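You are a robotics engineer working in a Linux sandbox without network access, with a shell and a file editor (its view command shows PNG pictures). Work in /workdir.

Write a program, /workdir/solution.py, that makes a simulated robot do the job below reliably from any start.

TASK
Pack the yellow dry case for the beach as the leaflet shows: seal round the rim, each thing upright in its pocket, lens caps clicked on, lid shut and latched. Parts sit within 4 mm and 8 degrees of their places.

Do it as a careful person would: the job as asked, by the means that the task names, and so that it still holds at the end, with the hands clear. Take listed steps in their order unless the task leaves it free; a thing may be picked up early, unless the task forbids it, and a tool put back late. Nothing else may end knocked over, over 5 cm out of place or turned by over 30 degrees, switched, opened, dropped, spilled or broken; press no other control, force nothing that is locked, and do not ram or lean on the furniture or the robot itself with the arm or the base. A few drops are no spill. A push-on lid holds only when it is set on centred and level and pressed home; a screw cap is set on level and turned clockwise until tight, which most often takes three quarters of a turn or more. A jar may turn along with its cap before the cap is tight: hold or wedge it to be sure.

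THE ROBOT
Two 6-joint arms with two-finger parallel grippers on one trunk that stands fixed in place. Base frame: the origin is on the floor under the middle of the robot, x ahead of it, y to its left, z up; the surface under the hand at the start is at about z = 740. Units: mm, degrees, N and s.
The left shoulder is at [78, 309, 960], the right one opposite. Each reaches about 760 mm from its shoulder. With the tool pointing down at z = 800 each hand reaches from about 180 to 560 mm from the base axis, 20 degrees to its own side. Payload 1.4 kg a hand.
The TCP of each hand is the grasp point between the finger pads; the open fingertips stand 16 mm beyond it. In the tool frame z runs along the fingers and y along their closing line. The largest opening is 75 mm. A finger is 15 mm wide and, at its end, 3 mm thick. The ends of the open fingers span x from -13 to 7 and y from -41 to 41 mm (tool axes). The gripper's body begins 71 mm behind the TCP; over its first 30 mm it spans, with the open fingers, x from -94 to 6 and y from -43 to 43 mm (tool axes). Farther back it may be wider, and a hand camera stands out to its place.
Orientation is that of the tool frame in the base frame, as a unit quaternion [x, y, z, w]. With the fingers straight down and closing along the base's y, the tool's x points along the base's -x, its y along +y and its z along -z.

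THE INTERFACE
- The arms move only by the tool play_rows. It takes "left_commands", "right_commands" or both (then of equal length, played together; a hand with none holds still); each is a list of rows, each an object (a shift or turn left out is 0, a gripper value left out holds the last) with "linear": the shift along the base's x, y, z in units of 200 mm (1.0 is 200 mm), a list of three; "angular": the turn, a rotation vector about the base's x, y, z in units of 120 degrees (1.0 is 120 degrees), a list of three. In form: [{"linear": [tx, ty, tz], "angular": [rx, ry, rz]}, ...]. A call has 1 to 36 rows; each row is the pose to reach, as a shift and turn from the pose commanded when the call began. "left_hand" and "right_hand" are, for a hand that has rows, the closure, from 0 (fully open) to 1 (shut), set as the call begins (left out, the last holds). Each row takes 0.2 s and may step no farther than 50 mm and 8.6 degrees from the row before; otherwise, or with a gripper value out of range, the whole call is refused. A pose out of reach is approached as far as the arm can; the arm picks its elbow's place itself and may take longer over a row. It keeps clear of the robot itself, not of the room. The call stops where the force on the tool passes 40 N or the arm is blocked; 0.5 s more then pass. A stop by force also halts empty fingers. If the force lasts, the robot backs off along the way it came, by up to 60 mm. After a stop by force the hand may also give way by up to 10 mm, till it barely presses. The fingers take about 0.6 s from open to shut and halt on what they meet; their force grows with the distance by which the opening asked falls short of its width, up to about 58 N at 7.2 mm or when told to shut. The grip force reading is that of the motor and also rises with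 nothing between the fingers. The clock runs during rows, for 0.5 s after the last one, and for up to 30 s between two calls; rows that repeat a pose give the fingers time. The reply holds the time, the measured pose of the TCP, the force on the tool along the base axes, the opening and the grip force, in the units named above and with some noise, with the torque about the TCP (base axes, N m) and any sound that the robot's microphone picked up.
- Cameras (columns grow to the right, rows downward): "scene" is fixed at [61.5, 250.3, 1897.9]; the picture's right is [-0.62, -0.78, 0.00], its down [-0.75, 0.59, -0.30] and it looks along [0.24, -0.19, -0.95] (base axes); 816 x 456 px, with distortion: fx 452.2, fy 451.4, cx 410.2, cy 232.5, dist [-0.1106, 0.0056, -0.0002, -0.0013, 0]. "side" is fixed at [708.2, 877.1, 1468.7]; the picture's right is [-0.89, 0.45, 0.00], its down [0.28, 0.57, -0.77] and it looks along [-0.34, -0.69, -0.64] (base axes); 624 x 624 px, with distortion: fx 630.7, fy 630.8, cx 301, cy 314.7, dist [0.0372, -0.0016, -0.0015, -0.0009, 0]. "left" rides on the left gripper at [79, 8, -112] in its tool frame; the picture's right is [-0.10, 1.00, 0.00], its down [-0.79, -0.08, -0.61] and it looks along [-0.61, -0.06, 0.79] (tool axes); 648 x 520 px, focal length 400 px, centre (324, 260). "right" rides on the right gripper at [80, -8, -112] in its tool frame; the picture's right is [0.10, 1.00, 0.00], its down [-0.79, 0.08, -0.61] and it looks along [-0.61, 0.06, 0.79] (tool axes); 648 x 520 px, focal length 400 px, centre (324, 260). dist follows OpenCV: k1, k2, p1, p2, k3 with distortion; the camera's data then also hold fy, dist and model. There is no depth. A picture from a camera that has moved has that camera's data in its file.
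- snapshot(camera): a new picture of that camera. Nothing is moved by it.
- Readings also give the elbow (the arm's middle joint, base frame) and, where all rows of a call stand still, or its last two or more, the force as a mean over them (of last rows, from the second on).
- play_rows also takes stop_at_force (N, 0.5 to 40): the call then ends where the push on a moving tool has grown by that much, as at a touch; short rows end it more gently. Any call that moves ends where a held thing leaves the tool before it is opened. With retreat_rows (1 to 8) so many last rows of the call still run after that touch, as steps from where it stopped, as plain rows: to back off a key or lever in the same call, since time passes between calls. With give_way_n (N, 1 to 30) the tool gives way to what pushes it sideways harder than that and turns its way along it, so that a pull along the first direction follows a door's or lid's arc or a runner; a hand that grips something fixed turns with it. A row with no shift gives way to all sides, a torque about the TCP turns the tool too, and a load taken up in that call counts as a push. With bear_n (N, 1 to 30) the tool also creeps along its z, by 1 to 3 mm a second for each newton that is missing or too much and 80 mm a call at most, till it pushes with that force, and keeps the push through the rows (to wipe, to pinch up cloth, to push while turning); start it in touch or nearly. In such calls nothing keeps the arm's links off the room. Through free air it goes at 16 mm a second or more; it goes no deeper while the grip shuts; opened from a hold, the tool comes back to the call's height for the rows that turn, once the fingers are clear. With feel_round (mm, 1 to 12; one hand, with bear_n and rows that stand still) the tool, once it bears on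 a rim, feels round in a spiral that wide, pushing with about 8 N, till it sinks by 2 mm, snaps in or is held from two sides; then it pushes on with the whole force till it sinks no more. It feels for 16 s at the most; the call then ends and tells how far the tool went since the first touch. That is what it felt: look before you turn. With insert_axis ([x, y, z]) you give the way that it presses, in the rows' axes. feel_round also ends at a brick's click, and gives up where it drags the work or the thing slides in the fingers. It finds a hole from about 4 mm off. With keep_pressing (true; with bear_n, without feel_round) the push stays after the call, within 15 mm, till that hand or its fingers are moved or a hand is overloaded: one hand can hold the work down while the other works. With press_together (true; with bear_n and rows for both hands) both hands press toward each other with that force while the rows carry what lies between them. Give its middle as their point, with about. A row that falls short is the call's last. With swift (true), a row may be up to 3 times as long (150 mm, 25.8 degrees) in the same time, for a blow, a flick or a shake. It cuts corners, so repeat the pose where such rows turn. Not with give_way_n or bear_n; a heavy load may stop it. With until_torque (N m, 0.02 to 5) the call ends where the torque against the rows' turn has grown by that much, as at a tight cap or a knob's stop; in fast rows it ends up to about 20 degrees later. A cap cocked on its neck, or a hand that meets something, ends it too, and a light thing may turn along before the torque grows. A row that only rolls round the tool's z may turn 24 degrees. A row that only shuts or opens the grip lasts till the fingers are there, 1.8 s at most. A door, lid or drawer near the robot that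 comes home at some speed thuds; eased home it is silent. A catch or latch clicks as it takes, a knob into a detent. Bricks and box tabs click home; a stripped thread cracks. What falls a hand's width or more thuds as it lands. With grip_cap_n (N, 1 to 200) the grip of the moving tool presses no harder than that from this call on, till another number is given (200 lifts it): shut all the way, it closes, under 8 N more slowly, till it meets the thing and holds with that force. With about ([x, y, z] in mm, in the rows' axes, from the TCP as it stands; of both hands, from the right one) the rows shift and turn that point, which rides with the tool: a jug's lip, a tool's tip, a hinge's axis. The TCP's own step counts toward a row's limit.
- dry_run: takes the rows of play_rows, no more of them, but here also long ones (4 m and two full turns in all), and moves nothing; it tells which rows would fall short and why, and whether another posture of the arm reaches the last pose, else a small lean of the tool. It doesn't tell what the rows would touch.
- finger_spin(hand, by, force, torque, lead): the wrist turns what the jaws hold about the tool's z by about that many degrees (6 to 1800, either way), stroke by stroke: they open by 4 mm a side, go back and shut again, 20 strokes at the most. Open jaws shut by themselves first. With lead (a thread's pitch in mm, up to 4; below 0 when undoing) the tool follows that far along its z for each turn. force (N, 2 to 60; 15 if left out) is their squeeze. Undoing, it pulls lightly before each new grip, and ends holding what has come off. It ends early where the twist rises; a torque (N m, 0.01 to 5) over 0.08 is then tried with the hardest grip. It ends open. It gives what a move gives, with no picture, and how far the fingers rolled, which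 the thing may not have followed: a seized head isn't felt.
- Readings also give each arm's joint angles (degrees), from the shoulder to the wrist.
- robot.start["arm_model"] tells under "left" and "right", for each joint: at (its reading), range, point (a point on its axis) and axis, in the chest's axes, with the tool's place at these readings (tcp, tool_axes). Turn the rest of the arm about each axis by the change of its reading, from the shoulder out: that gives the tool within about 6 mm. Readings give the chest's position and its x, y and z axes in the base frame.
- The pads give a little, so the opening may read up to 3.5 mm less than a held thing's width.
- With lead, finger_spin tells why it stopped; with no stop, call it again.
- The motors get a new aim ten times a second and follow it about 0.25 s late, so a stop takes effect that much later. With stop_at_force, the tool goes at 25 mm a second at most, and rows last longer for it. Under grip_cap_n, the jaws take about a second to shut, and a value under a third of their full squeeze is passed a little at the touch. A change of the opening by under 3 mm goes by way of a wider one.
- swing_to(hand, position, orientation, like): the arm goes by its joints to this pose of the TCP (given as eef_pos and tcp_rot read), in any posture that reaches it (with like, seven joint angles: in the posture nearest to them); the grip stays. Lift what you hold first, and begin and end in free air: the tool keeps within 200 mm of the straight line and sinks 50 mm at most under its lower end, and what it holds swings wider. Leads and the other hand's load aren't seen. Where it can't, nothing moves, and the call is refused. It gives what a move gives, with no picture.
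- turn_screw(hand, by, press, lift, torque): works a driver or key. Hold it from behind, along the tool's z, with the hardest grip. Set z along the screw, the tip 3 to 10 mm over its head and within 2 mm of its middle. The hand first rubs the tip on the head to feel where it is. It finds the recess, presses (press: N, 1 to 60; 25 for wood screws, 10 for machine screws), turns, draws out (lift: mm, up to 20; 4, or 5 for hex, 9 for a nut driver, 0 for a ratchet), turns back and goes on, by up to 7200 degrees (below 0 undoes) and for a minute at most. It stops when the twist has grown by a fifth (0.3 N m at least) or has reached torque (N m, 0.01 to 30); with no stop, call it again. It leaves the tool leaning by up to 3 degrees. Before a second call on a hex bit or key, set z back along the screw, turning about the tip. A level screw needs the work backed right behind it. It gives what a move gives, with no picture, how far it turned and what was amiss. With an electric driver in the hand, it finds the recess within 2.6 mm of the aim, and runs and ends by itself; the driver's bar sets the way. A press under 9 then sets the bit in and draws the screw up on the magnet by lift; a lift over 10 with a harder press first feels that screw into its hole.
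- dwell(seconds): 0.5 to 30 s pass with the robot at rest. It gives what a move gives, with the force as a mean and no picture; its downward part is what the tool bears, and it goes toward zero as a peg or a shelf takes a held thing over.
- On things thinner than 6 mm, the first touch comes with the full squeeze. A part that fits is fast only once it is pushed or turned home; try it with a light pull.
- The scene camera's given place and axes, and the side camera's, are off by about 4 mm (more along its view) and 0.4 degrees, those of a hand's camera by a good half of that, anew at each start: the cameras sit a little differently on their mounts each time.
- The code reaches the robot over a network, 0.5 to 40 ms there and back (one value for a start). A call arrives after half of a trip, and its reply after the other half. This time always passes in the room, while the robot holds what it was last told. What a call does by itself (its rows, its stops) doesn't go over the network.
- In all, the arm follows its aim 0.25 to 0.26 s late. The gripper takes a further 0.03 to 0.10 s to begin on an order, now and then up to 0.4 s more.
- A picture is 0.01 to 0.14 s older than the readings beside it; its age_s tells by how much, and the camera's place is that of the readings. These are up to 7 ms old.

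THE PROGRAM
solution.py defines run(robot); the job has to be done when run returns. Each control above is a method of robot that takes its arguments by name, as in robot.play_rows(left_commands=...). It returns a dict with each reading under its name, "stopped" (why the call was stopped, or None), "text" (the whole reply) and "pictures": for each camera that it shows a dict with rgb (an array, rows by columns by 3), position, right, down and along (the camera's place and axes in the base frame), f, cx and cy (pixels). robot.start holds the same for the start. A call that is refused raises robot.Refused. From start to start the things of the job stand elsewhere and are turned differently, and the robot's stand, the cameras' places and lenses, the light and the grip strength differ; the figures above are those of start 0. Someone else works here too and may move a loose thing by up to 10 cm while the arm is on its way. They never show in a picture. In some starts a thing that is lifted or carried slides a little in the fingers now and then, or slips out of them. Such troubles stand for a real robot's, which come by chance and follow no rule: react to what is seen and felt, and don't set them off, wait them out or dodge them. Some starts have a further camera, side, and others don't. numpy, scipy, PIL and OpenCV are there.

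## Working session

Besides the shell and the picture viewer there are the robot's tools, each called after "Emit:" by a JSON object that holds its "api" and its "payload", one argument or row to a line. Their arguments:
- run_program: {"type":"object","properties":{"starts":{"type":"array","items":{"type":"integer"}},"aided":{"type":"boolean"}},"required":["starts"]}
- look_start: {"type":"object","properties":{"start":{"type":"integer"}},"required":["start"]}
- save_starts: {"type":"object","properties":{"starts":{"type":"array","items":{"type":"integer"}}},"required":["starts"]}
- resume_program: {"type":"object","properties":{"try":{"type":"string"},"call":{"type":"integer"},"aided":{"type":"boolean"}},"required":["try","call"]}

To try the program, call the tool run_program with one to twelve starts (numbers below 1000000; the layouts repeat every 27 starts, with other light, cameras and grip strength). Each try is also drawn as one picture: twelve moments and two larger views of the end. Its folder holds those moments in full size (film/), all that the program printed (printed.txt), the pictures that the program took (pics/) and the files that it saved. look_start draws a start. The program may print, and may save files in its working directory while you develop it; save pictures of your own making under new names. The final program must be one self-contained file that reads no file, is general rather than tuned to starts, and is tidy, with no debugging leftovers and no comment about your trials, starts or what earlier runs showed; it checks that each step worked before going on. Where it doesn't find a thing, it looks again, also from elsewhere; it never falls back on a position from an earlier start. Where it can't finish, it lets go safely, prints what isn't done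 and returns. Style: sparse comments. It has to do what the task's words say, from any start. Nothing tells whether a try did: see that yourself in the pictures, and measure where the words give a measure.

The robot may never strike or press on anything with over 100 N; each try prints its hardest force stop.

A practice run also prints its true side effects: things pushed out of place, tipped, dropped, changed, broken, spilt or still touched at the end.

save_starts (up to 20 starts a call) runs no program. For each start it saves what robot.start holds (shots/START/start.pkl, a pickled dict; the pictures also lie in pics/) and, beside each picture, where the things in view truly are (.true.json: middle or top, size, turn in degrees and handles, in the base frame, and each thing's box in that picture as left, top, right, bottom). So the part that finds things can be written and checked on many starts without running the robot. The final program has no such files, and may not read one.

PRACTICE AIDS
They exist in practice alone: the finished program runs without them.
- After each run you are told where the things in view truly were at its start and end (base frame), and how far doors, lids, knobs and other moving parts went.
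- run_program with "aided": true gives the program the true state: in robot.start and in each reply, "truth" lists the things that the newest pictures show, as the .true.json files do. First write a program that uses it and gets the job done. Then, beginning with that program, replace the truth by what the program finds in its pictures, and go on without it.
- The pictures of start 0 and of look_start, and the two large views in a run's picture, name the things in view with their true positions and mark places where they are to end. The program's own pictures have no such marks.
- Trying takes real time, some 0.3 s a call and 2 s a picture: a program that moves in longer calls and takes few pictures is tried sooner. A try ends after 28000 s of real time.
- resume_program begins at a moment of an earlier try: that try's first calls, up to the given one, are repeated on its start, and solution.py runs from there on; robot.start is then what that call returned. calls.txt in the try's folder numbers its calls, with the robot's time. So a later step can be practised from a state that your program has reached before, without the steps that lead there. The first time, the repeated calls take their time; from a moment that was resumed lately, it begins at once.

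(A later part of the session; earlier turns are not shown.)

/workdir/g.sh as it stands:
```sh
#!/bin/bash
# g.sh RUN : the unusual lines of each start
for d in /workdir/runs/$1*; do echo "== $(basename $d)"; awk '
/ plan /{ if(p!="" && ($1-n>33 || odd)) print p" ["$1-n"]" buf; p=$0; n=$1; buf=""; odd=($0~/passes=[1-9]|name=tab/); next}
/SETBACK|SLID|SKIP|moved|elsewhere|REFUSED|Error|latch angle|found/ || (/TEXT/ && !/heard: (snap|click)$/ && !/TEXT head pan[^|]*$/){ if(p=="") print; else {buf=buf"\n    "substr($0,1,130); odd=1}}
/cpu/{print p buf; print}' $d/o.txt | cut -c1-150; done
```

Emit:
{"api": "run_program", "payload": {
  "starts": [1005,1012,1013,1014,1015,1016,1017,1018,1019,1020,1021,1022],
  "aided": true
}}

```text
start 1005: the program ran to its end; ended at 1057 s after 515 calls; force stops 0; side effects: none; picture: runs/040_start1005/film.png
truly, at the start (base frame, mm): dry case middle [442.0, 109.0, 766.0], turned -94.0 degrees; wide lens middle [267.0, 645.0, 767.0], turned 23.0 degrees; macro lens middle [297.0, 331.0, 771.0], turned 109.0 degrees; spare phone middle [547.0, -208.0, 779.0], turned -65.0 degrees; camera card middle [484.0, -193.0, 762.0], turned -65.0 degrees; camera card middle [518.0, -266.0, 762.0], turned -65.0 degrees; orange power bank middle [247.0, 27.0, 769.0], turned -67.0 degrees; spare battery middle [299.0, -119.0, 766.0], turned -174.0 degrees; spare battery middle [241.0, -236.0, 766.0], turned -15.0 degrees; spare battery middle [361.0, -80.0, 766.0], turned 55.0 degrees; pocket card reader middle [457.0, -369.0, 763.0], turned 14.0 degrees; silica gel canister middle [335.0, -327.0, 763.0], turned -103.0 degrees; case seal middle [589.0, 412.0, 746.0], turned -17.0 degrees; large lens cap middle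 [296.0, 452.0, 746.0], turned 124.0 degrees; small lens cap middle [236.0, 248.0, 746.0], turned -74.0 degrees; left dry case latch middle [321.0, 185.0, 769.0], turned to 65.0 degrees (shut 0.0, open 65.0)
truly, at the end (base frame, mm): dry case middle [443.0, 108.0, 766.0], turned -94.0 degrees; wide lens middle [487.0, 190.0, 779.0], turned -72.0 degrees; macro lens middle [407.0, 196.0, 783.0], turned 16.0 degrees; spare phone middle [495.0, 66.0, 785.0], turned -94.0 degrees; camera card middle [413.0, 12.0, 779.0], turned -94.0 degrees; camera card middle [381.0, 13.0, 779.0], turned -94.0 degrees; orange power bank middle [454.0, 93.0, 781.0], turned -94.0 degrees; spare battery middle [401.0, 139.0, 778.0], turned -94.0 degrees; spare battery middle [398.0, 80.0, 778.0], turned -94.0 degrees; spare battery middle [399.0, 109.0, 778.0], turned -94.0 degrees; pocket card reader middle [396.0, 50.0, 775.0], turned 87.0 degrees; silica gel canister middle [448.0, 10.0, 775.0], turned 44.0 degrees; case seal middle [443.0, 108.0, 782.0], turned -93.0 degrees; large lens cap middle [487.0, 190.0, 806.0], turned -105.0 degrees; small lens cap middle [407.0, 196.0, 814.0], turned 27.0 degrees; left dry case latch middle [343.0, 183.0, 787.0], turned to 0.0 degrees (shut 0.0, open 65.0)
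truly, parts that move: left dry case latch turns from 0 (shut) to 65 (open) degrees: 65 at the start, 0 to 65 on the way, 0 at the end; dry case lid turns from 0 (shut) to 122 (open) degrees: 122 at the start, -0 to 122 on the way, -0 at the end; right dry case latch turns from 0 (shut) to 65 (open) degrees: 65 at the start, -0 to 65 on the way, 0 at the end
The case is packed, shut and latched.

start 1012: the program ran to its end; ended at 983 s after 475 calls; force stops 0; side effects: none; picture: runs/040_start1012/film.png
truly, at the start (base frame, mm): dry case middle [414.0, -35.0, 766.0], turned -76.0 degrees; wide lens middle [266.0, 447.0, 767.0], turned 62.0 degrees; macro lens middle [224.0, 24.0, 771.0], turned 153.0 degrees; spare phone middle [505.0, -361.0, 779.0], turned -80.0 degrees; camera card middle [449.0, -330.0, 762.0], turned -80.0 degrees; camera card middle [463.0, -409.0, 762.0], turned -80.0 degrees; orange power bank middle [360.0, -454.0, 769.0], turned 57.0 degrees; spare battery middle [273.0, -236.0, 766.0], turned 88.0 degrees; spare battery middle [337.0, -242.0, 766.0], turned -98.0 degrees; spare battery middle [334.0, -377.0, 766.0], turned -85.0 degrees; pocket card reader middle [226.0, -130.0, 763.0], turned -145.0 degrees; silica gel canister middle [242.0, -299.0, 763.0], turned -147.0 degrees; case seal middle [572.0, 350.0, 746.0], turned 48.0 degrees; large lens cap middle [337.0, 230.0, 746.0], turned -99.0 degrees; small lens cap middle [263.0, 310.0, 746.0], turned -65.0 degrees; right dry case latch middle [308.0, -131.0, 769.0], turned to 65.0 degrees (shut 0.0, open 65.0)
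truly, at the end (base frame, mm): dry case middle [414.0, -35.0, 766.0], turned -76.0 degrees; wide lens middle [434.0, 55.0, 779.0], turned 121.0 degrees; macro lens middle [355.0, 38.0, 783.0], turned 77.0 degrees; spare phone middle [477.0, -59.0, 785.0], turned -77.0 degrees; camera card middle [384.0, -144.0, 779.0], turned -77.0 degrees; camera card middle [415.0, -136.0, 779.0], turned -77.0 degrees; orange power bank middle [430.0, -47.0, 781.0], turned -76.0 degrees; spare battery middle [379.0, -75.0, 778.0], turned -77.0 degrees; spare battery middle [372.0, -47.0, 778.0], turned 104.0 degrees; spare battery middle [367.0, -20.0, 778.0], turned -77.0 degrees; pocket card reader middle [386.0, -105.0, 775.0], turned -76.0 degrees; silica gel canister middle [449.0, -128.0, 775.0], turned 137.0 degrees; case seal middle [415.0, -36.0, 782.0], turned -76.0 degrees; large lens cap middle [434.0, 55.0, 806.0], turned 95.0 degrees; small lens cap middle [355.0, 38.0, 814.0], turned -111.0 degrees; right dry case latch middle [329.0, -126.0, 787.0], turned to 0.0 degrees (shut 0.0, open 65.0)
truly, parts that move: right dry case latch turns from 0 (shut) to 65 (open) degrees: 65 at the start, -0 to 65 on the way, 0 at the end; left dry case latch turns from 0 (shut) to 65 (open) degrees: 65 at the start, -0 to 65 on the way, 0 at the end; dry case lid turns from 0 (shut) to 122 (open) degrees: 122 at the start, -0 to 122 on the way, -0 at the end
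The case is packed, shut and latched.

start 1013: the program ran to its end; ended at 998 s after 490 calls; force stops 0; side effects: none; picture: runs/040_start1013/film.png
truly, at the start (base frame, mm): dry case middle [390.0, 49.0, 766.0], turned -91.0 degrees; wide lens middle [363.0, 601.0, 767.0], turned 63.0 degrees; macro lens middle [197.0, 82.0, 771.0], turned 81.0 degrees; spare phone middle [434.0, -258.0, 779.0], turned -85.0 degrees; camera card middle [381.0, -223.0, 762.0], turned -85.0 degrees; camera card middle [388.0, -303.0, 762.0], turned -85.0 degrees; orange power bank middle [278.0, -167.0, 769.0], turned -11.0 degrees; spare battery middle [273.0, -358.0, 766.0], turned 20.0 degrees; spare battery middle [214.0, -94.0, 766.0], turned 39.0 degrees; spare battery middle [389.0, -410.0, 766.0], turned -138.0 degrees; pocket card reader middle [209.0, -429.0, 763.0], turned 12.0 degrees; silica gel canister middle [507.0, -307.0, 763.0], turned -92.0 degrees; case seal middle [543.0, 430.0, 746.0], turned 174.0 degrees; large lens cap middle [385.0, 267.0, 746.0], turned 119.0 degrees; small lens cap middle [242.0, 352.0, 746.0], turned -35.0 degrees; slotted block middle [408.0, -261.0, 749.0], turned -85.0 degrees
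truly, at the end (base frame, mm): dry case middle [402.0, 51.0, 766.0], turned -91.0 degrees; wide lens middle [444.0, 133.0, 779.0], turned -27.0 degrees; macro lens middle [363.0, 136.0, 783.0], turned -10.0 degrees; spare phone middle [458.0, 12.0, 785.0], turned -91.0 degrees; camera card middle [376.0, -47.0, 779.0], turned -91.0 degrees; camera card middle [346.0, -46.0, 779.0], turned -91.0 degrees; orange power bank middle [413.0, 35.0, 781.0], turned 89.0 degrees; spare battery middle [359.0, 21.0, 778.0], turned 89.0 degrees; spare battery middle [359.0, 77.0, 778.0], turned 89.0 degrees; spare battery middle [360.0, 49.0, 778.0], turned -91.0 degrees; pocket card reader middle [357.0, -10.0, 775.0], turned 89.0 degrees; silica gel canister middle [413.0, -47.0, 775.0], turned -62.0 degrees; case seal middle [403.0, 51.0, 782.0], turned 89.0 degrees; large lens cap middle [444.0, 133.0, 806.0], turned 118.0 degrees; small lens cap middle [363.0, 136.0, 814.0], turned 130.0 degrees; left dry case latch middle [299.0, 120.0, 787.0], turned to 0.0 degrees (shut 0.0, open 65.0)
truly, parts that move: left dry case latch turns from 0 (shut) to 65 (open) degrees: 65 at the start, 0 to 65 on the way, 0 at the end; right dry case latch turns from 0 (shut) to 65 (open) degrees: 65 at the start, 0.1 to 65 on the way, 0.1 at the end; dry case lid turns from 0 (shut) to 122 (open) degrees: 122 at the start, -0 to 122 on the way, -0 at the end
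The case is packed, shut and latched.

start 1014: the program ran to its end; ended at 1016 s after 501 calls; force stops 0; side effects: none; picture: runs/040_start1014/film.png
truly, at the start (base frame, mm): dry case middle [386.0, -11.0, 766.0], turned -92.0 degrees; wide lens middle [315.0, 393.0, 767.0], turned -90.0 degrees; macro lens middle [475.0, 190.0, 771.0], turned -28.0 degrees; spare phone middle [555.0, -267.0, 779.0], turned -101.0 degrees; camera card middle [514.0, -218.0, 762.0], turned -101.0 degrees; camera card middle [499.0, -297.0, 762.0], turned -101.0 degrees; orange power bank middle [551.0, -451.0, 769.0], turned -161.0 degrees; spare battery middle [280.0, -401.0, 766.0], turned -90.0 degrees; spare battery middle [357.0, -344.0, 766.0], turned 93.0 degrees; spare battery middle [320.0, -205.0, 766.0], turned -69.0 degrees; pocket card reader middle [252.0, -215.0, 763.0], turned 51.0 degrees; silica gel canister middle [415.0, -204.0, 763.0], turned -41.0 degrees; case seal middle [590.0, 368.0, 746.0], turned -8.0 degrees; large lens cap middle [296.0, 296.0, 746.0], turned -98.0 degrees; small lens cap middle [285.0, 191.0, 746.0], turned 73.0 degrees; right dry case latch middle [258.0, -74.0, 769.0], turned to 65.0 degrees (shut 0.0, open 65.0)
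truly, at the end (base frame, mm): dry case middle [391.0, -11.0, 766.0], turned -93.0 degrees; wide lens middle [435.0, 71.0, 779.0], turned -47.0 degrees; macro lens middle [355.0, 75.0, 783.0], turned -121.0 degrees; spare phone middle [444.0, -52.0, 785.0], turned -93.0 degrees; camera card middle [329.0, -105.0, 779.0], turned -93.0 degrees; camera card middle [363.0, -108.0, 779.0], turned -93.0 degrees; orange power bank middle [401.0, -28.0, 781.0], turned -93.0 degrees; spare battery middle [348.0, -11.0, 778.0], turned -93.0 degrees; spare battery middle [348.0, 17.0, 778.0], turned 87.0 degrees; spare battery middle [346.0, -40.0, 778.0], turned -93.0 degrees; pocket card reader middle [345.0, -71.0, 775.0], turned 87.0 degrees; silica gel canister middle [397.0, -109.0, 775.0], turned -119.0 degrees; case seal middle [392.0, -11.0, 782.0], turned -93.0 degrees; large lens cap middle [435.0, 71.0, 806.0], turned -116.0 degrees; small lens cap middle [355.0, 75.0, 814.0], turned 25.0 degrees; right dry case latch middle [283.0, -74.0, 787.0], turned to 0.0 degrees (shut 0.0, open 65.0)
truly, parts that move: right dry case latch turns from 0 (shut) to 65 (open) degrees: 65 at the start, 0 to 65 on the way, 0 at the end; dry case lid turns from 0 (shut) to 122 (open) degrees: 122 at the start, -0 to 122 on the way, -0 at the end; left dry case latch turns from 0 (shut) to 65 (open) degrees: 65 at the start, 0 to 65 on the way, 0 at the end
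The case is packed, shut and latched.

start 1015: the program ran to its end; ended at 1247 s after 597 calls; force stops 0; side effects: none; picture: runs/040_start1015/film.png
truly, at the start (base frame, mm): dry case middle [522.0, 114.0, 766.0], turned -88.0 degrees; wide lens middle [336.0, 538.0, 767.0], turned -62.0 degrees; macro lens middle [413.0, 421.0, 771.0], turned 69.0 degrees; spare phone middle [664.0, -213.0, 779.0], turned -99.0 degrees; camera card middle [620.0, -166.0, 762.0], turned -99.0 degrees; camera card middle [608.0, -245.0, 762.0], turned -99.0 degrees; orange power bank middle [445.0, -259.0, 769.0], turned 168.0 degrees; spare battery middle [366.0, -332.0, 766.0], turned -33.0 degrees; spare battery middle [367.0, -168.0, 766.0], turned 123.0 degrees; spare battery middle [543.0, -124.0, 766.0], turned 161.0 degrees; pocket card reader middle [636.0, -362.0, 763.0], turned -125.0 degrees; silica gel canister middle [350.0, -6.0, 763.0], turned 115.0 degrees; case seal middle [601.0, 437.0, 746.0], turned -91.0 degrees; large lens cap middle [427.0, 638.0, 746.0], turned 9.0 degrees; small lens cap middle [357.0, 294.0, 746.0], turned 23.0 degrees; left dry case latch middle [395.0, 178.0, 769.0], turned to 65.0 degrees (shut 0.0, open 65.0)
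truly, at the end (base frame, mm): dry case middle [522.0, 114.0, 766.0], turned -88.0 degrees; wide lens middle [558.0, 200.0, 779.0], turned -106.0 degrees; macro lens middle [479.0, 197.0, 783.0], turned -20.0 degrees; spare phone middle [579.0, 79.0, 785.0], turned -88.0 degrees; camera card middle [503.0, 15.0, 779.0], turned -88.0 degrees; camera card middle [470.0, 15.0, 779.0], turned -88.0 degrees; orange power bank middle [535.0, 99.0, 781.0], turned -88.0 degrees; spare battery middle [480.0, 82.0, 778.0], turned 91.0 degrees; spare battery middle [477.0, 140.0, 778.0], turned 92.0 degrees; spare battery middle [480.0, 111.0, 778.0], turned -88.0 degrees; pocket card reader middle [482.0, 51.0, 775.0], turned -88.0 degrees; silica gel canister middle [538.0, 17.0, 775.0], turned 85.0 degrees; case seal middle [523.0, 114.0, 782.0], turned -88.0 degrees; large lens cap middle [558.0, 200.0, 806.0], turned -34.0 degrees; small lens cap middle [479.0, 197.0, 814.0], turned -171.0 degrees; left dry case latch middle [416.0, 179.0, 787.0], turned to 0.0 degrees (shut 0.0, open 65.0)
truly, parts that move: left dry case latch turns from 0 (shut) to 65 (open) degrees: 65 at the start, -0 to 65 on the way, 0 at the end; right dry case latch turns from 0 (shut) to 65 (open) degrees: 65 at the start, 0 to 65 on the way, 0 at the end; dry case lid turns from 0 (shut) to 122 (open) degrees: 122 at the start, -0 to 122 on the way, -0 at the end
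The case is packed, shut and latched.

start 1016: the program ran to its end; ended at 1022 s after 490 calls; force stops 0; side effects: none; picture: runs/040_start1016/film.png
truly, at the start (base frame, mm): dry case middle [418.0, 200.0, 766.0], turned -90.0 degrees; wide lens middle [276.0, 629.0, 767.0], turned 102.0 degrees; macro lens middle [339.0, 386.0, 771.0], turned 136.0 degrees; spare phone middle [568.0, -126.0, 779.0], turned -87.0 degrees; camera card middle [516.0, -89.0, 762.0], turned -87.0 degrees; camera card middle [520.0, -169.0, 762.0], turned -87.0 degrees; orange power bank middle [403.0, -19.0, 769.0], turned 106.0 degrees; spare battery middle [501.0, 22.0, 766.0], turned 72.0 degrees; spare battery middle [267.0, -205.0, 766.0], turned 44.0 degrees; spare battery middle [375.0, -170.0, 766.0], turned -82.0 degrees; pocket card reader middle [444.0, -198.0, 763.0], turned -86.0 degrees; silica gel canister middle [332.0, -22.0, 763.0], turned 141.0 degrees; case seal middle [597.0, 590.0, 746.0], turned 81.0 degrees; large lens cap middle [409.0, 652.0, 746.0], turned 113.0 degrees; small lens cap middle [225.0, 248.0, 746.0], turned -145.0 degrees; left dry case latch middle [292.0, 268.0, 769.0], turned to 65.0 degrees (shut 0.0, open 65.0)
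truly, at the end (base frame, mm): dry case middle [422.0, 200.0, 766.0], turned -89.0 degrees; wide lens middle [460.0, 285.0, 779.0], turned 42.0 degrees; macro lens middle [380.0, 284.0, 783.0], turned 47.0 degrees; spare phone middle [479.0, 163.0, 785.0], turned -89.0 degrees; camera card middle [368.0, 102.0, 779.0], turned -89.0 degrees; camera card middle [398.0, 102.0, 779.0], turned -89.0 degrees; orange power bank middle [434.0, 185.0, 781.0], turned 90.0 degrees; spare battery middle [378.0, 227.0, 778.0], turned 90.0 degrees; spare battery middle [379.0, 170.0, 778.0], turned -89.0 degrees; spare battery middle [379.0, 198.0, 778.0], turned -88.0 degrees; pocket card reader middle [380.0, 137.0, 775.0], turned -89.0 degrees; silica gel canister middle [435.0, 103.0, 775.0], turned 52.0 degrees; case seal middle [422.0, 200.0, 782.0], turned 91.0 degrees; large lens cap middle [460.0, 285.0, 806.0], turned -156.0 degrees; small lens cap middle [380.0, 284.0, 814.0], turned 171.0 degrees; left dry case latch middle [317.0, 267.0, 787.0], turned to 0.0 degrees (shut 0.0, open 65.0)
truly, parts that move: left dry case latch turns from 0 (shut) to 65 (open) degrees: 65 at the start, 0 to 65 on the way, 0 at the end; dry case lid turns from 0 (shut) to 122 (open) degrees: 122 at the start, -0 to 122 on the way, -0 at the end; right dry case latch turns from 0 (shut) to 65 (open) degrees: 65 at the start, 0 to 65 on the way, 0 at the end
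The case is packed, shut and latched.

start 1017: the program ran to its end; ended at 1114 s after 514 calls; force stops 0; side effects: none; picture: runs/040_start1017/film.png
truly, at the start (base frame, mm): dry case middle [466.0, 29.0, 766.0], turned -2.0 degrees; wide lens middle [283.0, 358.0, 767.0], turned -41.0 degrees; macro lens middle [289.0, 199.0, 771.0], turned -40.0 degrees; spare phone middle [548.0, -245.0, 779.0], turned -71.0 degrees; camera card middle [487.0, -224.0, 762.0], turned -71.0 degrees; camera card middle [513.0, -299.0, 762.0], turned -71.0 degrees; orange power bank middle [408.0, -271.0, 769.0], turned -67.0 degrees; spare battery middle [309.0, -405.0, 766.0], turned -88.0 degrees; spare battery middle [244.0, -258.0, 766.0], turned -111.0 degrees; spare battery middle [276.0, -75.0, 766.0], turned -148.0 degrees; pocket card reader middle [256.0, -482.0, 763.0], turned -4.0 degrees; silica gel canister middle [383.0, -426.0, 763.0], turned 125.0 degrees; case seal middle [512.0, 324.0, 746.0], turned 92.0 degrees; large lens cap middle [289.0, 560.0, 746.0], turned -110.0 degrees; small lens cap middle [225.0, 115.0, 746.0], turned -80.0 degrees; dry case lid middle [473.0, 208.0, 859.0], turned to 122.0 degrees (shut 0.0, open 122.0)
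truly, at the end (base frame, mm): dry case middle [466.0, 29.0, 766.0], turned -2.0 degrees; wide lens middle [383.0, 72.0, 779.0], turned -40.0 degrees; macro lens middle [380.0, -8.0, 783.0], turned -72.0 degrees; spare phone middle [507.0, 84.0, 785.0], turned -2.0 degrees; camera card middle [562.0, -30.0, 779.0], turned -2.0 degrees; camera card middle [564.0, 2.0, 779.0], turned -2.0 degrees; orange power bank middle [482.0, 41.0, 781.0], turned -2.0 degrees; spare battery middle [437.0, -13.0, 778.0], turned -3.0 degrees; spare battery middle [466.0, -15.0, 778.0], turned 177.0 degrees; spare battery middle [494.0, -15.0, 778.0], turned -3.0 degrees; pocket card reader middle [525.0, -17.0, 775.0], turned -3.0 degrees; silica gel canister middle [565.0, 37.0, 775.0], turned 154.0 degrees; case seal middle [465.0, 30.0, 782.0], turned 178.0 degrees; large lens cap middle [383.0, 72.0, 806.0], turned -38.0 degrees; small lens cap middle [380.0, -8.0, 814.0], turned -53.0 degrees; left dry case latch middle [393.0, -72.0, 787.0], turned to 0.0 degrees (shut 0.0, open 65.0)
truly, parts that move: dry case lid turns from 0 (shut) to 122 (open) degrees: 122 at the start, -0 to 122 on the way, -0 at the end; left dry case latch turns from 0 (shut) to 65 (open) degrees: 65 at the start, -0 to 65 on the way, 0 at the end; right dry case latch turns from 0 (shut) to 65 (open) degrees: 65 at the start, -0 to 65 on the way, 0 at the end
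The case is packed, shut and latched.

start 1018: the program ran to its end; ended at 1004 s after 500 calls; force stops 0; side effects: none; picture: runs/040_start1018/film.png
truly, at the start (base frame, mm): dry case middle [454.0, 207.0, 766.0], turned -59.0 degrees; wide lens middle [163.0, 731.0, 767.0], turned 173.0 degrees; macro lens middle [243.0, 618.0, 771.0], turned -176.0 degrees; spare phone middle [522.0, -105.0, 779.0], turned -93.0 degrees; camera card middle [474.0, -62.0, 762.0], turned -93.0 degrees; orange power bank middle [358.0, -143.0, 769.0], turned -136.0 degrees; spare battery middle [312.0, -67.0, 766.0], turned -179.0 degrees; spare battery middle [191.0, 2.0, 766.0], turned -148.0 degrees; spare battery middle [249.0, 108.0, 766.0], turned -79.0 degrees; pocket card reader middle [262.0, 42.0, 763.0], turned -26.0 degrees; silica gel canister middle [184.0, 71.0, 763.0], turned -7.0 degrees; case seal middle [542.0, 554.0, 746.0], turned 16.0 degrees; large lens cap middle [232.0, 433.0, 746.0], turned -88.0 degrees; small lens cap middle [248.0, 237.0, 746.0], turned 166.0 degrees; right dry case latch middle [380.0, 85.0, 769.0], turned to 65.0 degrees (shut 0.0, open 65.0); left dry case latch middle [311.0, 202.0, 769.0], turned to 65.0 degrees (shut 0.0, open 65.0)
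truly, at the end (base frame, mm): dry case middle [455.0, 210.0, 766.0], turned -60.0 degrees; wide lens middle [448.0, 303.0, 779.0], turned 112.0 degrees; macro lens middle [377.0, 263.0, 783.0], turned 124.0 degrees; spare phone middle [521.0, 204.0, 785.0], turned -61.0 degrees; camera card middle [483.0, 112.0, 779.0], turned -60.0 degrees; camera card middle [454.0, 96.0, 779.0], turned -60.0 degrees; orange power bank middle [473.0, 200.0, 781.0], turned -60.0 degrees; spare battery middle [404.0, 213.0, 778.0], turned -60.0 degrees; spare battery middle [432.0, 162.0, 778.0], turned 120.0 degrees; spare battery middle [418.0, 186.0, 778.0], turned -61.0 degrees; pocket card reader middle [447.0, 135.0, 775.0], turned 120.0 degrees; silica gel canister middle [513.0, 130.0, 775.0], turned -145.0 degrees; case seal middle [455.0, 210.0, 782.0], turned -60.0 degrees; large lens cap middle [448.0, 303.0, 806.0], turned -164.0 degrees; small lens cap middle [377.0, 263.0, 814.0], turned 105.0 degrees; left dry case latch middle [330.0, 217.0, 787.0], turned to 0.0 degrees (shut 0.0, open 65.0)
truly, parts that move: right dry case latch turns from 0 (shut) to 65 (open) degrees: 65 at the start, -0 to 65 on the way, 0 at the end; left dry case latch turns from 0 (shut) to 65 (open) degrees: 65 at the start, 0 to 65 on the way, 0 at the end; dry case lid turns from 0 (shut) to 122 (open) degrees: 122 at the start, -0 to 122 on the way, -0 at the end
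The case is packed, shut and latched.

start 1019: the program ran to its end; ended at 1272 s after 575 calls; force stops 0; side effects: none; picture: runs/040_start1019/film.png
truly, at the start (base frame, mm): dry case middle [359.0, 47.0, 766.0], turned -86.0 degrees; wide lens middle [234.0, 509.0, 767.0], turned -60.0 degrees; macro lens middle [243.0, 311.0, 771.0], turned -80.0 degrees; spare phone middle [436.0, -248.0, 779.0], turned -81.0 degrees; camera card middle [381.0, -216.0, 762.0], turned -81.0 degrees; camera card middle [393.0, -295.0, 762.0], turned -81.0 degrees; orange power bank middle [279.0, -246.0, 769.0], turned 8.0 degrees; spare battery middle [323.0, -481.0, 766.0], turned -21.0 degrees; spare battery middle [558.0, -64.0, 766.0], turned 63.0 degrees; spare battery middle [198.0, 40.0, 766.0], turned 64.0 degrees; pocket card reader middle [204.0, -92.0, 763.0], turned -139.0 degrees; silica gel canister middle [256.0, -340.0, 763.0], turned 13.0 degrees; case seal middle [552.0, 433.0, 746.0], turned 75.0 degrees; large lens cap middle [198.0, 384.0, 746.0], turned -89.0 degrees; small lens cap middle [325.0, 284.0, 746.0], turned 91.0 degrees; left dry case latch middle [229.0, 107.0, 769.0], turned to 65.0 degrees (shut 0.0, open 65.0)
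truly, at the end (base frame, mm): dry case middle [366.0, 49.0, 766.0], turned -88.0 degrees; wide lens middle [402.0, 134.0, 779.0], turned -152.0 degrees; macro lens middle [323.0, 132.0, 783.0], turned -169.0 degrees; spare phone middle [422.0, 13.0, 785.0], turned -88.0 degrees; camera card middle [345.0, -49.0, 779.0], turned -88.0 degrees; camera card middle [314.0, -51.0, 779.0], turned -88.0 degrees; orange power bank middle [378.0, 33.0, 781.0], turned 92.0 degrees; spare battery middle [323.0, 46.0, 778.0], turned 92.0 degrees; spare battery middle [324.0, 18.0, 778.0], turned 92.0 degrees; spare battery middle [322.0, 75.0, 778.0], turned 92.0 degrees; pocket card reader middle [325.0, -14.0, 775.0], turned -88.0 degrees; silica gel canister middle [380.0, -48.0, 775.0], turned 104.0 degrees; case seal middle [367.0, 49.0, 782.0], turned 92.0 degrees; large lens cap middle [402.0, 134.0, 806.0], turned -145.0 degrees; small lens cap middle [323.0, 132.0, 814.0], turned -58.0 degrees; left dry case latch middle [259.0, 114.0, 787.0], turned to 0.0 degrees (shut 0.0, open 65.0)
truly, parts that move: left dry case latch turns from 0 (shut) to 65 (open) degrees: 65 at the start, 0 to 65 on the way, 0 at the end; right dry case latch turns from 0 (shut) to 65 (open) degrees: 65 at the start, 0 to 65 on the way, 0.1 at the end; dry case lid turns from 0 (shut) to 122 (open) degrees: 122 at the start, -0 to 122 on the way, -0 at the end
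The case is packed, shut and latched.

start 1020: the program ran to its end; ended at 1223 s after 586 calls; force stops 0; side effects: none; picture: runs/040_start1020/film.png
truly, at the start (base frame, mm): dry case middle [493.0, 3.0, 766.0], turned -94.0 degrees; wide lens middle [411.0, 486.0, 767.0], turned 101.0 degrees; macro lens middle [329.0, 122.0, 771.0], turned -63.0 degrees; spare phone middle [604.0, -322.0, 779.0], turned -71.0 degrees; camera card middle [544.0, -300.0, 762.0], turned -71.0 degrees; orange power bank middle [411.0, -282.0, 769.0], turned -12.0 degrees; spare battery middle [442.0, -490.0, 766.0], turned -86.0 degrees; spare battery middle [546.0, -181.0, 766.0], turned -25.0 degrees; spare battery middle [394.0, -377.0, 766.0], turned 55.0 degrees; pocket card reader middle [399.0, -193.0, 763.0], turned 65.0 degrees; silica gel canister middle [327.0, -158.0, 763.0], turned -130.0 degrees; case seal middle [708.0, 346.0, 746.0], turned -105.0 degrees; large lens cap middle [334.0, 227.0, 746.0], turned -53.0 degrees; small lens cap middle [486.0, 244.0, 746.0], turned 116.0 degrees; left dry case latch middle [372.0, 79.0, 769.0], turned to 65.0 degrees (shut 0.0, open 65.0); right dry case latch middle [364.0, -56.0, 769.0], turned to 65.0 degrees (shut 0.0, open 65.0)
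truly, at the end (base frame, mm): dry case middle [493.0, 4.0, 766.0], turned -94.0 degrees; wide lens middle [539.0, 85.0, 779.0], turned -144.0 degrees; macro lens middle [459.0, 91.0, 783.0], turned -81.0 degrees; spare phone middle [547.0, -39.0, 785.0], turned -94.0 degrees; camera card middle [464.0, -92.0, 779.0], turned -94.0 degrees; camera card middle [432.0, -92.0, 779.0], turned -94.0 degrees; orange power bank middle [503.0, -13.0, 781.0], turned 86.0 degrees; spare battery middle [450.0, 5.0, 778.0], turned 86.0 degrees; spare battery middle [448.0, -24.0, 778.0], turned 86.0 degrees; spare battery middle [451.0, 33.0, 778.0], turned 84.0 degrees; pocket card reader middle [446.0, -55.0, 775.0], turned 86.0 degrees; silica gel canister middle [499.0, -94.0, 775.0], turned 152.0 degrees; case seal middle [494.0, 4.0, 782.0], turned -94.0 degrees; large lens cap middle [539.0, 85.0, 806.0], turned 18.0 degrees; small lens cap middle [459.0, 91.0, 814.0], turned -83.0 degrees; right dry case latch middle [385.0, -58.0, 787.0], turned to 0.0 degrees (shut 0.0, open 65.0)
truly, parts that move: left dry case latch turns from 0 (shut) to 65 (open) degrees: 65 at the start, 0 to 65 on the way, 0 at the end; right dry case latch turns from 0 (shut) to 65 (open) degrees: 65 at the start, -0 to 65 on the way, 0 at the end; dry case lid turns from 0 (shut) to 122 (open) degrees: 122 at the start, -0 to 122 on the way, -0 at the end
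The case is packed, shut and latched.

start 1021: the program ran to its end; ended at 1034 s after 506 calls; force stops 0; side effects: none; picture: runs/040_start1021/film.png
truly, at the start (base frame, mm): dry case middle [433.0, 168.0, 766.0], turned -96.0 degrees; wide lens middle [340.0, 443.0, 767.0], turned 91.0 degrees; macro lens middle [236.0, 440.0, 771.0], turned -153.0 degrees; spare phone middle [498.0, -173.0, 779.0], turned -120.0 degrees; camera card middle [475.0, -113.0, 762.0], turned -120.0 degrees; camera card middle [434.0, -182.0, 762.0], turned -120.0 degrees; orange power bank middle [281.0, -240.0, 769.0], turned 154.0 degrees; spare battery middle [283.0, -83.0, 766.0], turned -167.0 degrees; spare battery middle [259.0, -152.0, 766.0], turned -81.0 degrees; spare battery middle [599.0, -191.0, 766.0], turned -11.0 degrees; pocket card reader middle [264.0, -26.0, 763.0], turned -160.0 degrees; silica gel canister middle [367.0, -19.0, 763.0], turned -79.0 degrees; case seal middle [536.0, 557.0, 746.0], turned 91.0 degrees; large lens cap middle [313.0, 576.0, 746.0], turned -112.0 degrees; small lens cap middle [246.0, 96.0, 746.0], turned 55.0 degrees; left dry case latch middle [315.0, 248.0, 769.0], turned to 65.0 degrees (shut 0.0, open 65.0)
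truly, at the end (base frame, mm): dry case middle [433.0, 168.0, 766.0], turned -96.0 degrees; wide lens middle [481.0, 247.0, 779.0], turned -5.0 degrees; macro lens middle [401.0, 255.0, 783.0], turned 112.0 degrees; spare phone middle [484.0, 123.0, 785.0], turned -96.0 degrees; camera card middle [367.0, 76.0, 779.0], turned -96.0 degrees; camera card middle [400.0, 73.0, 779.0], turned -95.0 degrees; orange power bank middle [443.0, 151.0, 781.0], turned -96.0 degrees; spare battery middle [392.0, 199.0, 778.0], turned -96.0 degrees; spare battery middle [389.0, 170.0, 778.0], turned -95.0 degrees; spare battery middle [387.0, 142.0, 778.0], turned 84.0 degrees; pocket card reader middle [383.0, 111.0, 775.0], turned -96.0 degrees; silica gel canister middle [436.0, 69.0, 775.0], turned 170.0 degrees; case seal middle [433.0, 167.0, 782.0], turned 84.0 degrees; large lens cap middle [481.0, 247.0, 806.0], turned -13.0 degrees; small lens cap middle [401.0, 255.0, 814.0], turned 125.0 degrees; left dry case latch middle [336.0, 246.0, 787.0], turned to 0.0 degrees (shut 0.0, open 65.0)
truly, parts that move: left dry case latch turns from 0 (shut) to 65 (open) degrees: 65 at the start, 0 to 65 on the way, 0 at the end; dry case lid turns from 0 (shut) to 122 (open) degrees: 122 at the start, -0 to 122 on the way, -0 at the end; right dry case latch turns from 0 (shut) to 65 (open) degrees: 65 at the start, 0 to 65 on the way, 0 at the end
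The case is packed, shut and latched.

start 1022: the program ran to its end; ended at 1064 s after 519 calls; force stops 0; side effects: none; picture: runs/040_start1022/film.png
truly, at the start (base frame, mm): dry case middle [523.0, 171.0, 766.0], turned -88.0 degrees; wide lens middle [376.0, 642.0, 767.0], turned -85.0 degrees; macro lens middle [342.0, 245.0, 771.0], turned -167.0 degrees; spare phone middle [603.0, -184.0, 779.0], turned -88.0 degrees; camera card middle [551.0, -146.0, 762.0], turned -88.0 degrees; camera card middle [555.0, -226.0, 762.0], turned -88.0 degrees; orange power bank middle [367.0, 13.0, 769.0], turned 71.0 degrees; spare battery middle [406.0, -159.0, 766.0], turned 165.0 degrees; spare battery middle [348.0, -175.0, 766.0], turned -23.0 degrees; spare battery middle [559.0, -58.0, 766.0], turned -96.0 degrees; pocket card reader middle [479.0, -248.0, 763.0], turned 37.0 degrees; silica gel canister middle [435.0, -111.0, 763.0], turned 90.0 degrees; case seal middle [607.0, 540.0, 746.0], turned 37.0 degrees; large lens cap middle [358.0, 435.0, 746.0], turned 16.0 degrees; small lens cap middle [354.0, 340.0, 746.0], turned -125.0 degrees; left dry case latch middle [395.0, 235.0, 769.0], turned to 65.0 degrees (shut 0.0, open 65.0)
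truly, at the end (base frame, mm): dry case middle [523.0, 171.0, 766.0], turned -88.0 degrees; wide lens middle [560.0, 256.0, 779.0], turned -113.0 degrees; macro lens middle [480.0, 255.0, 783.0], turned 104.0 degrees; spare phone middle [579.0, 136.0, 785.0], turned -88.0 degrees; camera card middle [503.0, 73.0, 779.0], turned -88.0 degrees; camera card middle [470.0, 71.0, 779.0], turned -88.0 degrees; orange power bank middle [535.0, 156.0, 781.0], turned -88.0 degrees; spare battery middle [479.0, 167.0, 778.0], turned 92.0 degrees; spare battery middle [478.0, 196.0, 778.0], turned -88.0 degrees; spare battery middle [481.0, 138.0, 778.0], turned -88.0 degrees; pocket card reader middle [482.0, 109.0, 775.0], turned 91.0 degrees; silica gel canister middle [537.0, 74.0, 775.0], turned 121.0 degrees; case seal middle [524.0, 171.0, 782.0], turned -88.0 degrees; large lens cap middle [560.0, 256.0, 806.0], turned 138.0 degrees; small lens cap middle [480.0, 255.0, 814.0], turned -108.0 degrees; left dry case latch middle [416.0, 236.0, 787.0], turned to 0.0 degrees (shut 0.0, open 65.0)
truly, parts that move: left dry case latch turns from 0 (shut) to 65 (open) degrees: 65 at the start, -0 to 65 on the way, 0 at the end; right dry case latch turns from 0 (shut) to 65 (open) degrees: 65 at the start, -0 to 65 on the way, 0 at the end; dry case lid turns from 0 (shut) to 122 (open) degrees: 122 at the start, -0 to 122 on the way, -0 at the end
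The case is packed, shut and latched.
```

```bash
cd /workdir && cp -r src src_v11 && ./g.sh 040 | grep -v "TEXT.*thud" | cut -c1-120 | head -120; grep -c thud runs/040*/o.txt | tr '\n' ' '
```

```text
== 040_start1005
139 plan name=large cap hand=left cost=0.8 passes=0 tilt=5 [18]
    146 SETBACK why=the large cap is not in the fingers
448 plan name=lid hand=left end=3 yaw=90 tilts=[52.5 35. ] [26]
497 plan name=latch hand=right end=0 yaw=90 tilts=[15. 32.5]
515 cpu 68
== 040_start1012
45 plan name=seal hand=left cost=2.6 passes=0 tilt=35 [36]
410 plan name=lid hand=right end=6 yaw=90 tilts=[57.5 30. ] [26]
457 plan name=latch hand=left end=0 yaw=-90 tilts=[-7.5 -12.5]
475 cpu 63
== 040_start1013
412 plan name=lid hand=left end=6 yaw=90 tilts=[50. 30.] [26]
438 plan name=latch hand=left end=0 yaw=90 tilts=[12.5 27.5] [27]
    465 case moved r=[-1.9 6. 2.3 -0. -0. -2.3]
465 plan name=latch hand=left end=0 yaw=90 tilts=[12.5 27.5]
490 cpu 66
== 040_start1014
44 plan name=seal hand=left cost=0.9 passes=0 tilt=5 [34]
362 plan name=card hand=right cost=0.2 passes=0 tilt=0 [36]
    390 TEXT the right tool went since the first touch: [-0.5, 0.1, 0.1]
425 plan name=lid hand=right end=6 yaw=90 tilts=[52.5 30. ] [27]
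481 plan name=latch hand=right end=0 yaw=90 tilts=[12.5 27.5]
501 cpu 67
== 040_start1015
45 plan name=seal hand=left cost=0.9 passes=0 tilt=5 [35]
165 plan name=small cap hand=left cost=0.8 passes=0 tilt=5 [7]
    167 elsewhere d=[32.9 13.5 1.2 0. -0. 0. ] room=3.7 slack=43.5
    167 SETBACK why=the small cap needs another grasp
172 plan name=small cap hand=left cost=0.5 passes=0 tilt=5 [7]
    174 elsewhere d=[49.3 18.9 -0.1 0. 0. 0. ] room=3.6 slack=18.5
    174 SETBACK why=the small cap needs another grasp
205 plan name=power bank hand=right cost=4.0 passes=0 tilt=55 [23]
    216 TEXT stopped in row 9 (right hand): the held thing left the tool; the commanded pose is now the measured one
    217 SETBACK why=the right arm was stopped on its way: stopped in row 9 (right hand): the held thing left the tool; t
228 plan name=power bank hand=right cost=4.0 passes=0 tilt=55 [44]
    262 TEXT the right tool went since the first touch: [0.1, 1.7, -18.1] | stopped in row 3 (right hand): it sank and b
272 plan name=phone hand=right cost=20.3 passes=1 tilt=35 [42]
447 plan name=card hand=right cost=4.8 passes=0 tilt=35 [7]
    449 elsewhere d=[0.7 -0.7 1.7 0.3 4.6 -0.2] room=7.9 slack=-0.0
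    449 SETBACK why=the card needs another grasp
454 plan name=card hand=right cost=5.9 passes=0 tilt=55 [7]
    456 elsewhere d=[-0.1 -1.1 1.4 0.5 4.8 0.1] room=5.6 slack=-0.1
    456 SETBACK why=the card needs another grasp
487 plan name=card hand=right cost=10.8 passes=0 tilt=40 [38]
    516 TEXT the right tool went since the first touch: [0.0, 1.4, -12.6] | stopped in row 3 (right hand): it sank and b
576 plan name=latch hand=right end=0 yaw=90 tilts=[17.5 35. ]
597 cpu 68
== 040_start1016
414 plan name=lid hand=left end=6 yaw=90 tilts=[42.5 30. ] [26]
464 plan name=latch hand=left end=0 yaw=90 tilts=[12.5 30. ]
490 cpu 63
== 040_start1017
43 plan name=seal hand=left cost=1.1 passes=0 tilt=20 [37]
242 plan name=battery hand=right cost=0.4 passes=0 tilt=10 [38]
    271 TEXT the right tool went since the first touch: [-0.2, -0.2, 0.1]
490 plan name=latch hand=right end=0 yaw=90 tilts=[20. 35.]
514 cpu 68
== 040_start1018
480 plan name=latch hand=left end=0 yaw=-90 tilts=[-10. -17.5]
500 cpu 73
== 040_start1019
58 plan name=seal hand=left cost=0.9 passes=0 tilt=10 [38]
149 plan name=large cap hand=left cost=0.8 passes=0 tilt=5 [10]
    151 SETBACK why=the large cap is not where it was
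326 plan name=battery hand=right cost=10.2 passes=0 tilt=30 [53]
404 plan name=card reader hand=right cost=0.9 passes=0 tilt=5 [28]
    416 SLID name=card reader counts=(36, 36) q=0.96/36
461 plan name=card hand=right cost=0.2 passes=0 tilt=0 [37]
    488 TEXT the right tool went since the first touch: [2.6, -1.0, -13.0] | stopped in row 3 (right hand): it sank and 
498 plan name=lid hand=left end=6 yaw=90 tilts=[42.5 30. ] [26]
524 plan name=latch hand=left end=0 yaw=90 tilts=[12.5 27.5] [29]
    553 case moved r=[-1.5 5.4 0.7 -0.3 -0. -2.3]
553 plan name=latch hand=right end=0 yaw=90 tilts=[12.5 27.5]
575 cpu 79
== 040_start1020
260 plan name=phone hand=right cost=10.5 passes=2 tilt=35 [54]
563 plan name=latch hand=left end=0 yaw=90 tilts=[17.5 35. ]
586 cpu 73
== 040_start1021
40 plan name=seal hand=left cost=0.9 passes=0 tilt=5 [35]
174 plan name=power bank hand=right cost=9.3 passes=2 tilt=0 [57]
441 plan name=lid hand=left end=3 yaw=90 tilts=[47.5 32.5] [26]
490 plan name=latch hand=right end=0 yaw=-90 tilts=[-7.5 -12.5]
506 cpu 69
== 040_start1022
43 plan name=seal hand=left cost=0.9 passes=0 tilt=5 [34]
214 plan name=phone hand=right cost=17.3 passes=1 tilt=25 [41]
309 plan name=battery hand=left cost=3.1 passes=0 tilt=45 [26]
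    319 SLID name=battery counts=(108, 109) q=0.91/108
499 plan name=latch hand=left end=0 yaw=90 tilts=[17.5 35. ]
519 cpu 67
runs/040_start1005/o.txt:1 runs/040_start1012/o.txt:1 runs/040_start1013/o.txt:1 runs/040_start1014/o.txt:1 runs/040_start1015/o.txt:0 runs/040_start1016/o.txt:1 runs/040_start1017/o.txt:0 runs/040_start1018/o.txt:0 runs/040_start1019/o.txt:1 runs/040_start1020/o.txt:0 runs/040_start1021/o.txt:1 runs/040_start1022/o.txt:0 
```

```bash
cd /workdir && sed -n 1,128p src/i_close.py; for s in 1005 1012 1013 1015 1017; do grep -A14 "plan name=lid" runs/040_start$s/o.txt | grep -v " case " | cut -c1-130 | head -9; done
```

```text
# ---------------------------------------------------------------- lid and latches

class Flap:
    """The lid or a latch. It is held across its width, so that it can pivot between the pads."""

    def __init__(self, world, side=0):
        self.world, self.side, self.name = world, side, "latch" if side else "lid"
        self.point, self.width = ((0, -5, 49), 30) if side else ((0, -105, 52), 44)
        self.tried = []

    @property
    def angle(self):
        return self.world.latches[self.side] if self.side else self.world.lid

    @angle.setter
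    def angle(self, angle):
        if self.side:
            self.world.latches[self.side] = angle
        else:
            self.world.lid = angle

    def frame(self, angle):
        return latch_frame(self.side, angle) if self.side else lid_frame(angle)

    def tool(self, angle, yaw, tilt):
        return self.world.case @ tool(apply(self.frame(angle), self.point), yaw, tilt) @ shift(z=-10)

    def angle_at(self, T):
        """Its angle when the pads hold it with the tool at T."""
        angles = np.arange(-10, 130, 0.5)
        points = (self.world.case @ self.frame(angles) @ [*self.point, 1])[:, :3]
        return angles[norm(points - apply(T, (0, 0, 10)), axis=1).argmin()]

    def plan(self, arm, end):
        """The cheapest run of the tool's tilt along the arc: (cost, yaw, angles, tilts)."""
        start, tilts = self.angle, np.arange(-30, 111, 2.5)
        angles = np.linspace(start, end, int(abs(end - start) / 8) + 2)
        change = (tilts[:, None] - tilts) / 5
        plans = []
        for yaw in (90, -90):
            total, before = None, []
            for k, self.angle in enumerate(angles):
                poses, is_end = self.tool(self.angle, yaw, tilts), k in (0, len(angles) - 1)
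                cost = pose_costs(arm, poses, self.width + 12, self.world.fixtures(), 0, 0, 5.0, is_end)
                cost += (tilts / 150) ** 2
                if k:
                    ways = total + np.where(abs(change) > 3, np.inf, 0.05 * change ** 2)
                    before.append(ways.argmin(1))
                    cost += ways.min(1)
                total = cost
            path = [total.argmin()]
            for back in before[::-1]:
                path.insert(0, back[path[0]])
            plans.append((total.min(), yaw, angles, tilts[path]))
        self.angle = start
        return min(plans, key=lambda p: p[0])

    def sighting(self, arm):
        """How far the lid's handle is seen off its reckoned place."""
        T = self.world.case @ self.frame(self.angle)
        fit = Fit([shape_source(arm.look(), LID)], T, (2.5, 2.5, 4, 0.3, 0.3, 0.3), T @ shift(*self.point))
        NOTE("handle", d=fit.step @ fit.basis, fit=fit)
        return apply(fit.T, self.point) - apply(T, self.point) if fit.quality > 0.45 else np.zeros(3)

    def grab(self, arm, yaw, angles, tilts):
        """Takes hold at the start of a plan; gives the tool's poses along it."""
        self.world.park(self.world.other(arm), PARK_TURNS[-1])
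        arm.travel(way_out(self.tool(angles[0], yaw, tilts[0]), 45, 0), self.world.solids(arm), self.width + 14)
        off = np.zeros(3) if self.side else self.sighting(arm)
        last = len(angles) - 1
        stations = np.r_[np.arange(0, last - 1, 0.25), np.linspace(last - 1, last, 5 if self.side else 24)]
        fine = [np.interp(stations, range(len(angles)), values) for values in (angles, tilts)]
        poses = [shift(*off * angle / angles[0]) @ self.tool(angle, yaw, tilt) for angle, tilt in zip(*fine)]
        if not arm.move(poses[0], 6) and norm(gap(arm.pose, poses[0])[:3]) < 7:
            arm.settle(poses[0], 0.8, 2)
            arm.grip(self.width - 3.4, 5)
        return poses

    def is_held(self, arm):
        return abs(arm.opening - self.width) < 2

    def follow(self, arm, poses):
        """Goes on through the poses for as long as the flap comes along; tells whether it got to the last."""
        def follows():
            return self.is_held(arm) and norm(gap(arm.read, arm.command)[:3]) < 24

        nearest = np.argmin([norm(gap(arm.true(arm.command), T)) for T in poses])
        for first in range(nearest + 1, len(poses), 8):
            if not follows() or arm.play([arm.aim(T) for T in poses[first:first + 8]]) or not follows():
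                return False
            self.angle = self.angle_at(arm.pose)
            NOTE("swing", at=self.angle, lead=gap(arm.read, arm.command)[:3] @ self.world.case[:3, :3], width=arm.opening)
        return follows()

    def release(self, arm):
        arm.relax()
        arm.grip(self.width + 14, 4)
        arm.move(way_out(arm.pose, 45, 0), 8)

    def shut(self, ends):
        """Takes the flap to the first of these angles that a hand can follow it to; tells whether it clicked."""
        for end in ends:
            plans = {arm: self.plan(arm, end) for arm in self.world.arms}
            arm = min(plans, key=lambda a: plans[a][0] + 2 * self.tried.count(a))
            cost, *plan = plans[arm]
            if np.isfinite(cost):
                break
        else:
            raise Setback("no hand can follow the %s" % self.name)
        NOTE("plan", name=self.name, hand=arm.hand, end=end, yaw=plan[0], tilts=plan[2][[0, -1]])
        self.tried.append(arm)
        clicks = arm.clicks
        with suppress(Setback):
            self.follow(arm, self.grab(arm, *plan))
            if self.side and self.is_held(arm):
                # The wrist is the softest joint, so the push is made by bending it.
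                lever = arm.pose[:3, :3] @ (WRIST - (0, 0, WRIST_LINK))
                step = np.cross(lever, self.world.case[:3, 0]) / 78 + (0, 0, 0.2)
                press_home(arm, step, clicks, 42, 9 + 2 * len(self.tried))
        self.release(arm)
        return arm.clicks > clicks


def is_shut(world):
    """Whether the lid's yellow handle shows at the front of the case."""
    handle = np.array(list(itertools.product(range(-16, 17, 4), (-106, -102, -98), [56])))
448 plan name=lid hand=left end=3 yaw=90 tilts=[52.5 35. ]
452 handle d=[-2. 2.1 -0.7 0.3 -0. -0. ] q=0.59/303
457 swing at=106.5 lead=[0. -1.7 2.2] width=43.9
458 swing at=91.0 lead=[0.4 -4.6 0.7] width=44.0
459 swing at=76.5 lead=[0.4 -7.5 -2.6] width=43.9
460 swing at=60.5 lead=[1.2 -5.7 -5.4] width=43.9
461 swing at=41.5 lead=[1.5 4.3 0.4] width=43.9
462 swing at=25.5 lead=[1.3 5.8 1.8] width=43.9
463 swing at=10.0 lead=[1.4 5.7 2.2] width=43.9
410 plan name=lid hand=right end=6 yaw=90 tilts=[57.5 30. ]
414 handle d=[3.1 0.2 0.5 0.3 -0.4 0.2] q=0.66/292
419 swing at=108.0 lead=[2.1 -4.1 0.5] width=43.8
420 swing at=93.0 lead=[1.5 -6.1 -1.7] width=43.8
421 swing at=79.5 lead=[1.4 -12. -5.4] width=43.8
422 swing at=63.0 lead=[0.8 -7.3 -7.5] width=44.0
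423 swing at=43.5 lead=[-0.7 6.5 -0.8] width=43.8
424 swing at=28.0 lead=[-0.6 7.3 1.5] width=43.8
425 swing at=13.0 lead=[-0.7 6.2 1.3] width=43.8
412 plan name=lid hand=left end=6 yaw=90 tilts=[50. 30.]
416 handle d=[-0.1 0.6 -0.7 0.4 -0.2 -0.1] q=0.58/312
421 swing at=107.5 lead=[-0.3 -4.5 0.1] width=43.9
422 swing at=92.0 lead=[-1.1 -4.7 -1.1] width=43.9
423 swing at=78.0 lead=[-1.2 -7.8 -4.1] width=43.9
424 swing at=61.0 lead=[0. -1.2 -3.6] width=43.9
425 swing at=44.0 lead=[0.4 4.9 -0.8] width=43.9
426 swing at=28.0 lead=[0.7 6.7 1.7] width=43.9
427 swing at=13.0 lead=[0.4 6.2 0.6] width=43.7
525 plan name=lid hand=left end=0 yaw=90 tilts=[75. 40.]
529 handle d=[-0.1 -3. 3.8 0.1 0.3 -0. ] q=0.66/270
534 swing at=108.5 lead=[-2.3 -2.8 0.3] width=43.8
535 swing at=94.0 lead=[-2. -5.3 -1. ] width=43.8
536 swing at=78.5 lead=[-1.7 -5.2 -2.6] width=43.8
537 swing at=65.0 lead=[-1.7 -10.6 -6.7] width=43.8
538 swing at=46.5 lead=[-0.5 -0.3 -1.3] width=43.8
539 swing at=30.5 lead=[-0.5 1. -0.3] width=43.8
540 swing at=14.5 lead=[-0.9 1.7 2.5] width=43.8
441 plan name=lid hand=right end=0 yaw=90 tilts=[75. 40.]
444 handle d=[2.3 -5.9 3.7 -0. -0.1 -0.2] q=0.57/269
449 swing at=108.0 lead=[-0.2 -0.8 0.6] width=43.9
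450 swing at=93.0 lead=[-0.8 -0.7 -0.5] width=43.9
451 swing at=78.0 lead=[-0.7 -2.3 -1.5] width=43.9
452 swing at=64.5 lead=[-0.7 -6.5 -5.9] width=43.9
453 swing at=46.5 lead=[1. -0.1 -1.3] width=43.6
454 swing at=31.0 lead=[1.1 -0.6 -1. ] width=43.9
455 swing at=15.5 lead=[0.8 -1.1 -0.7] width=43.9
```

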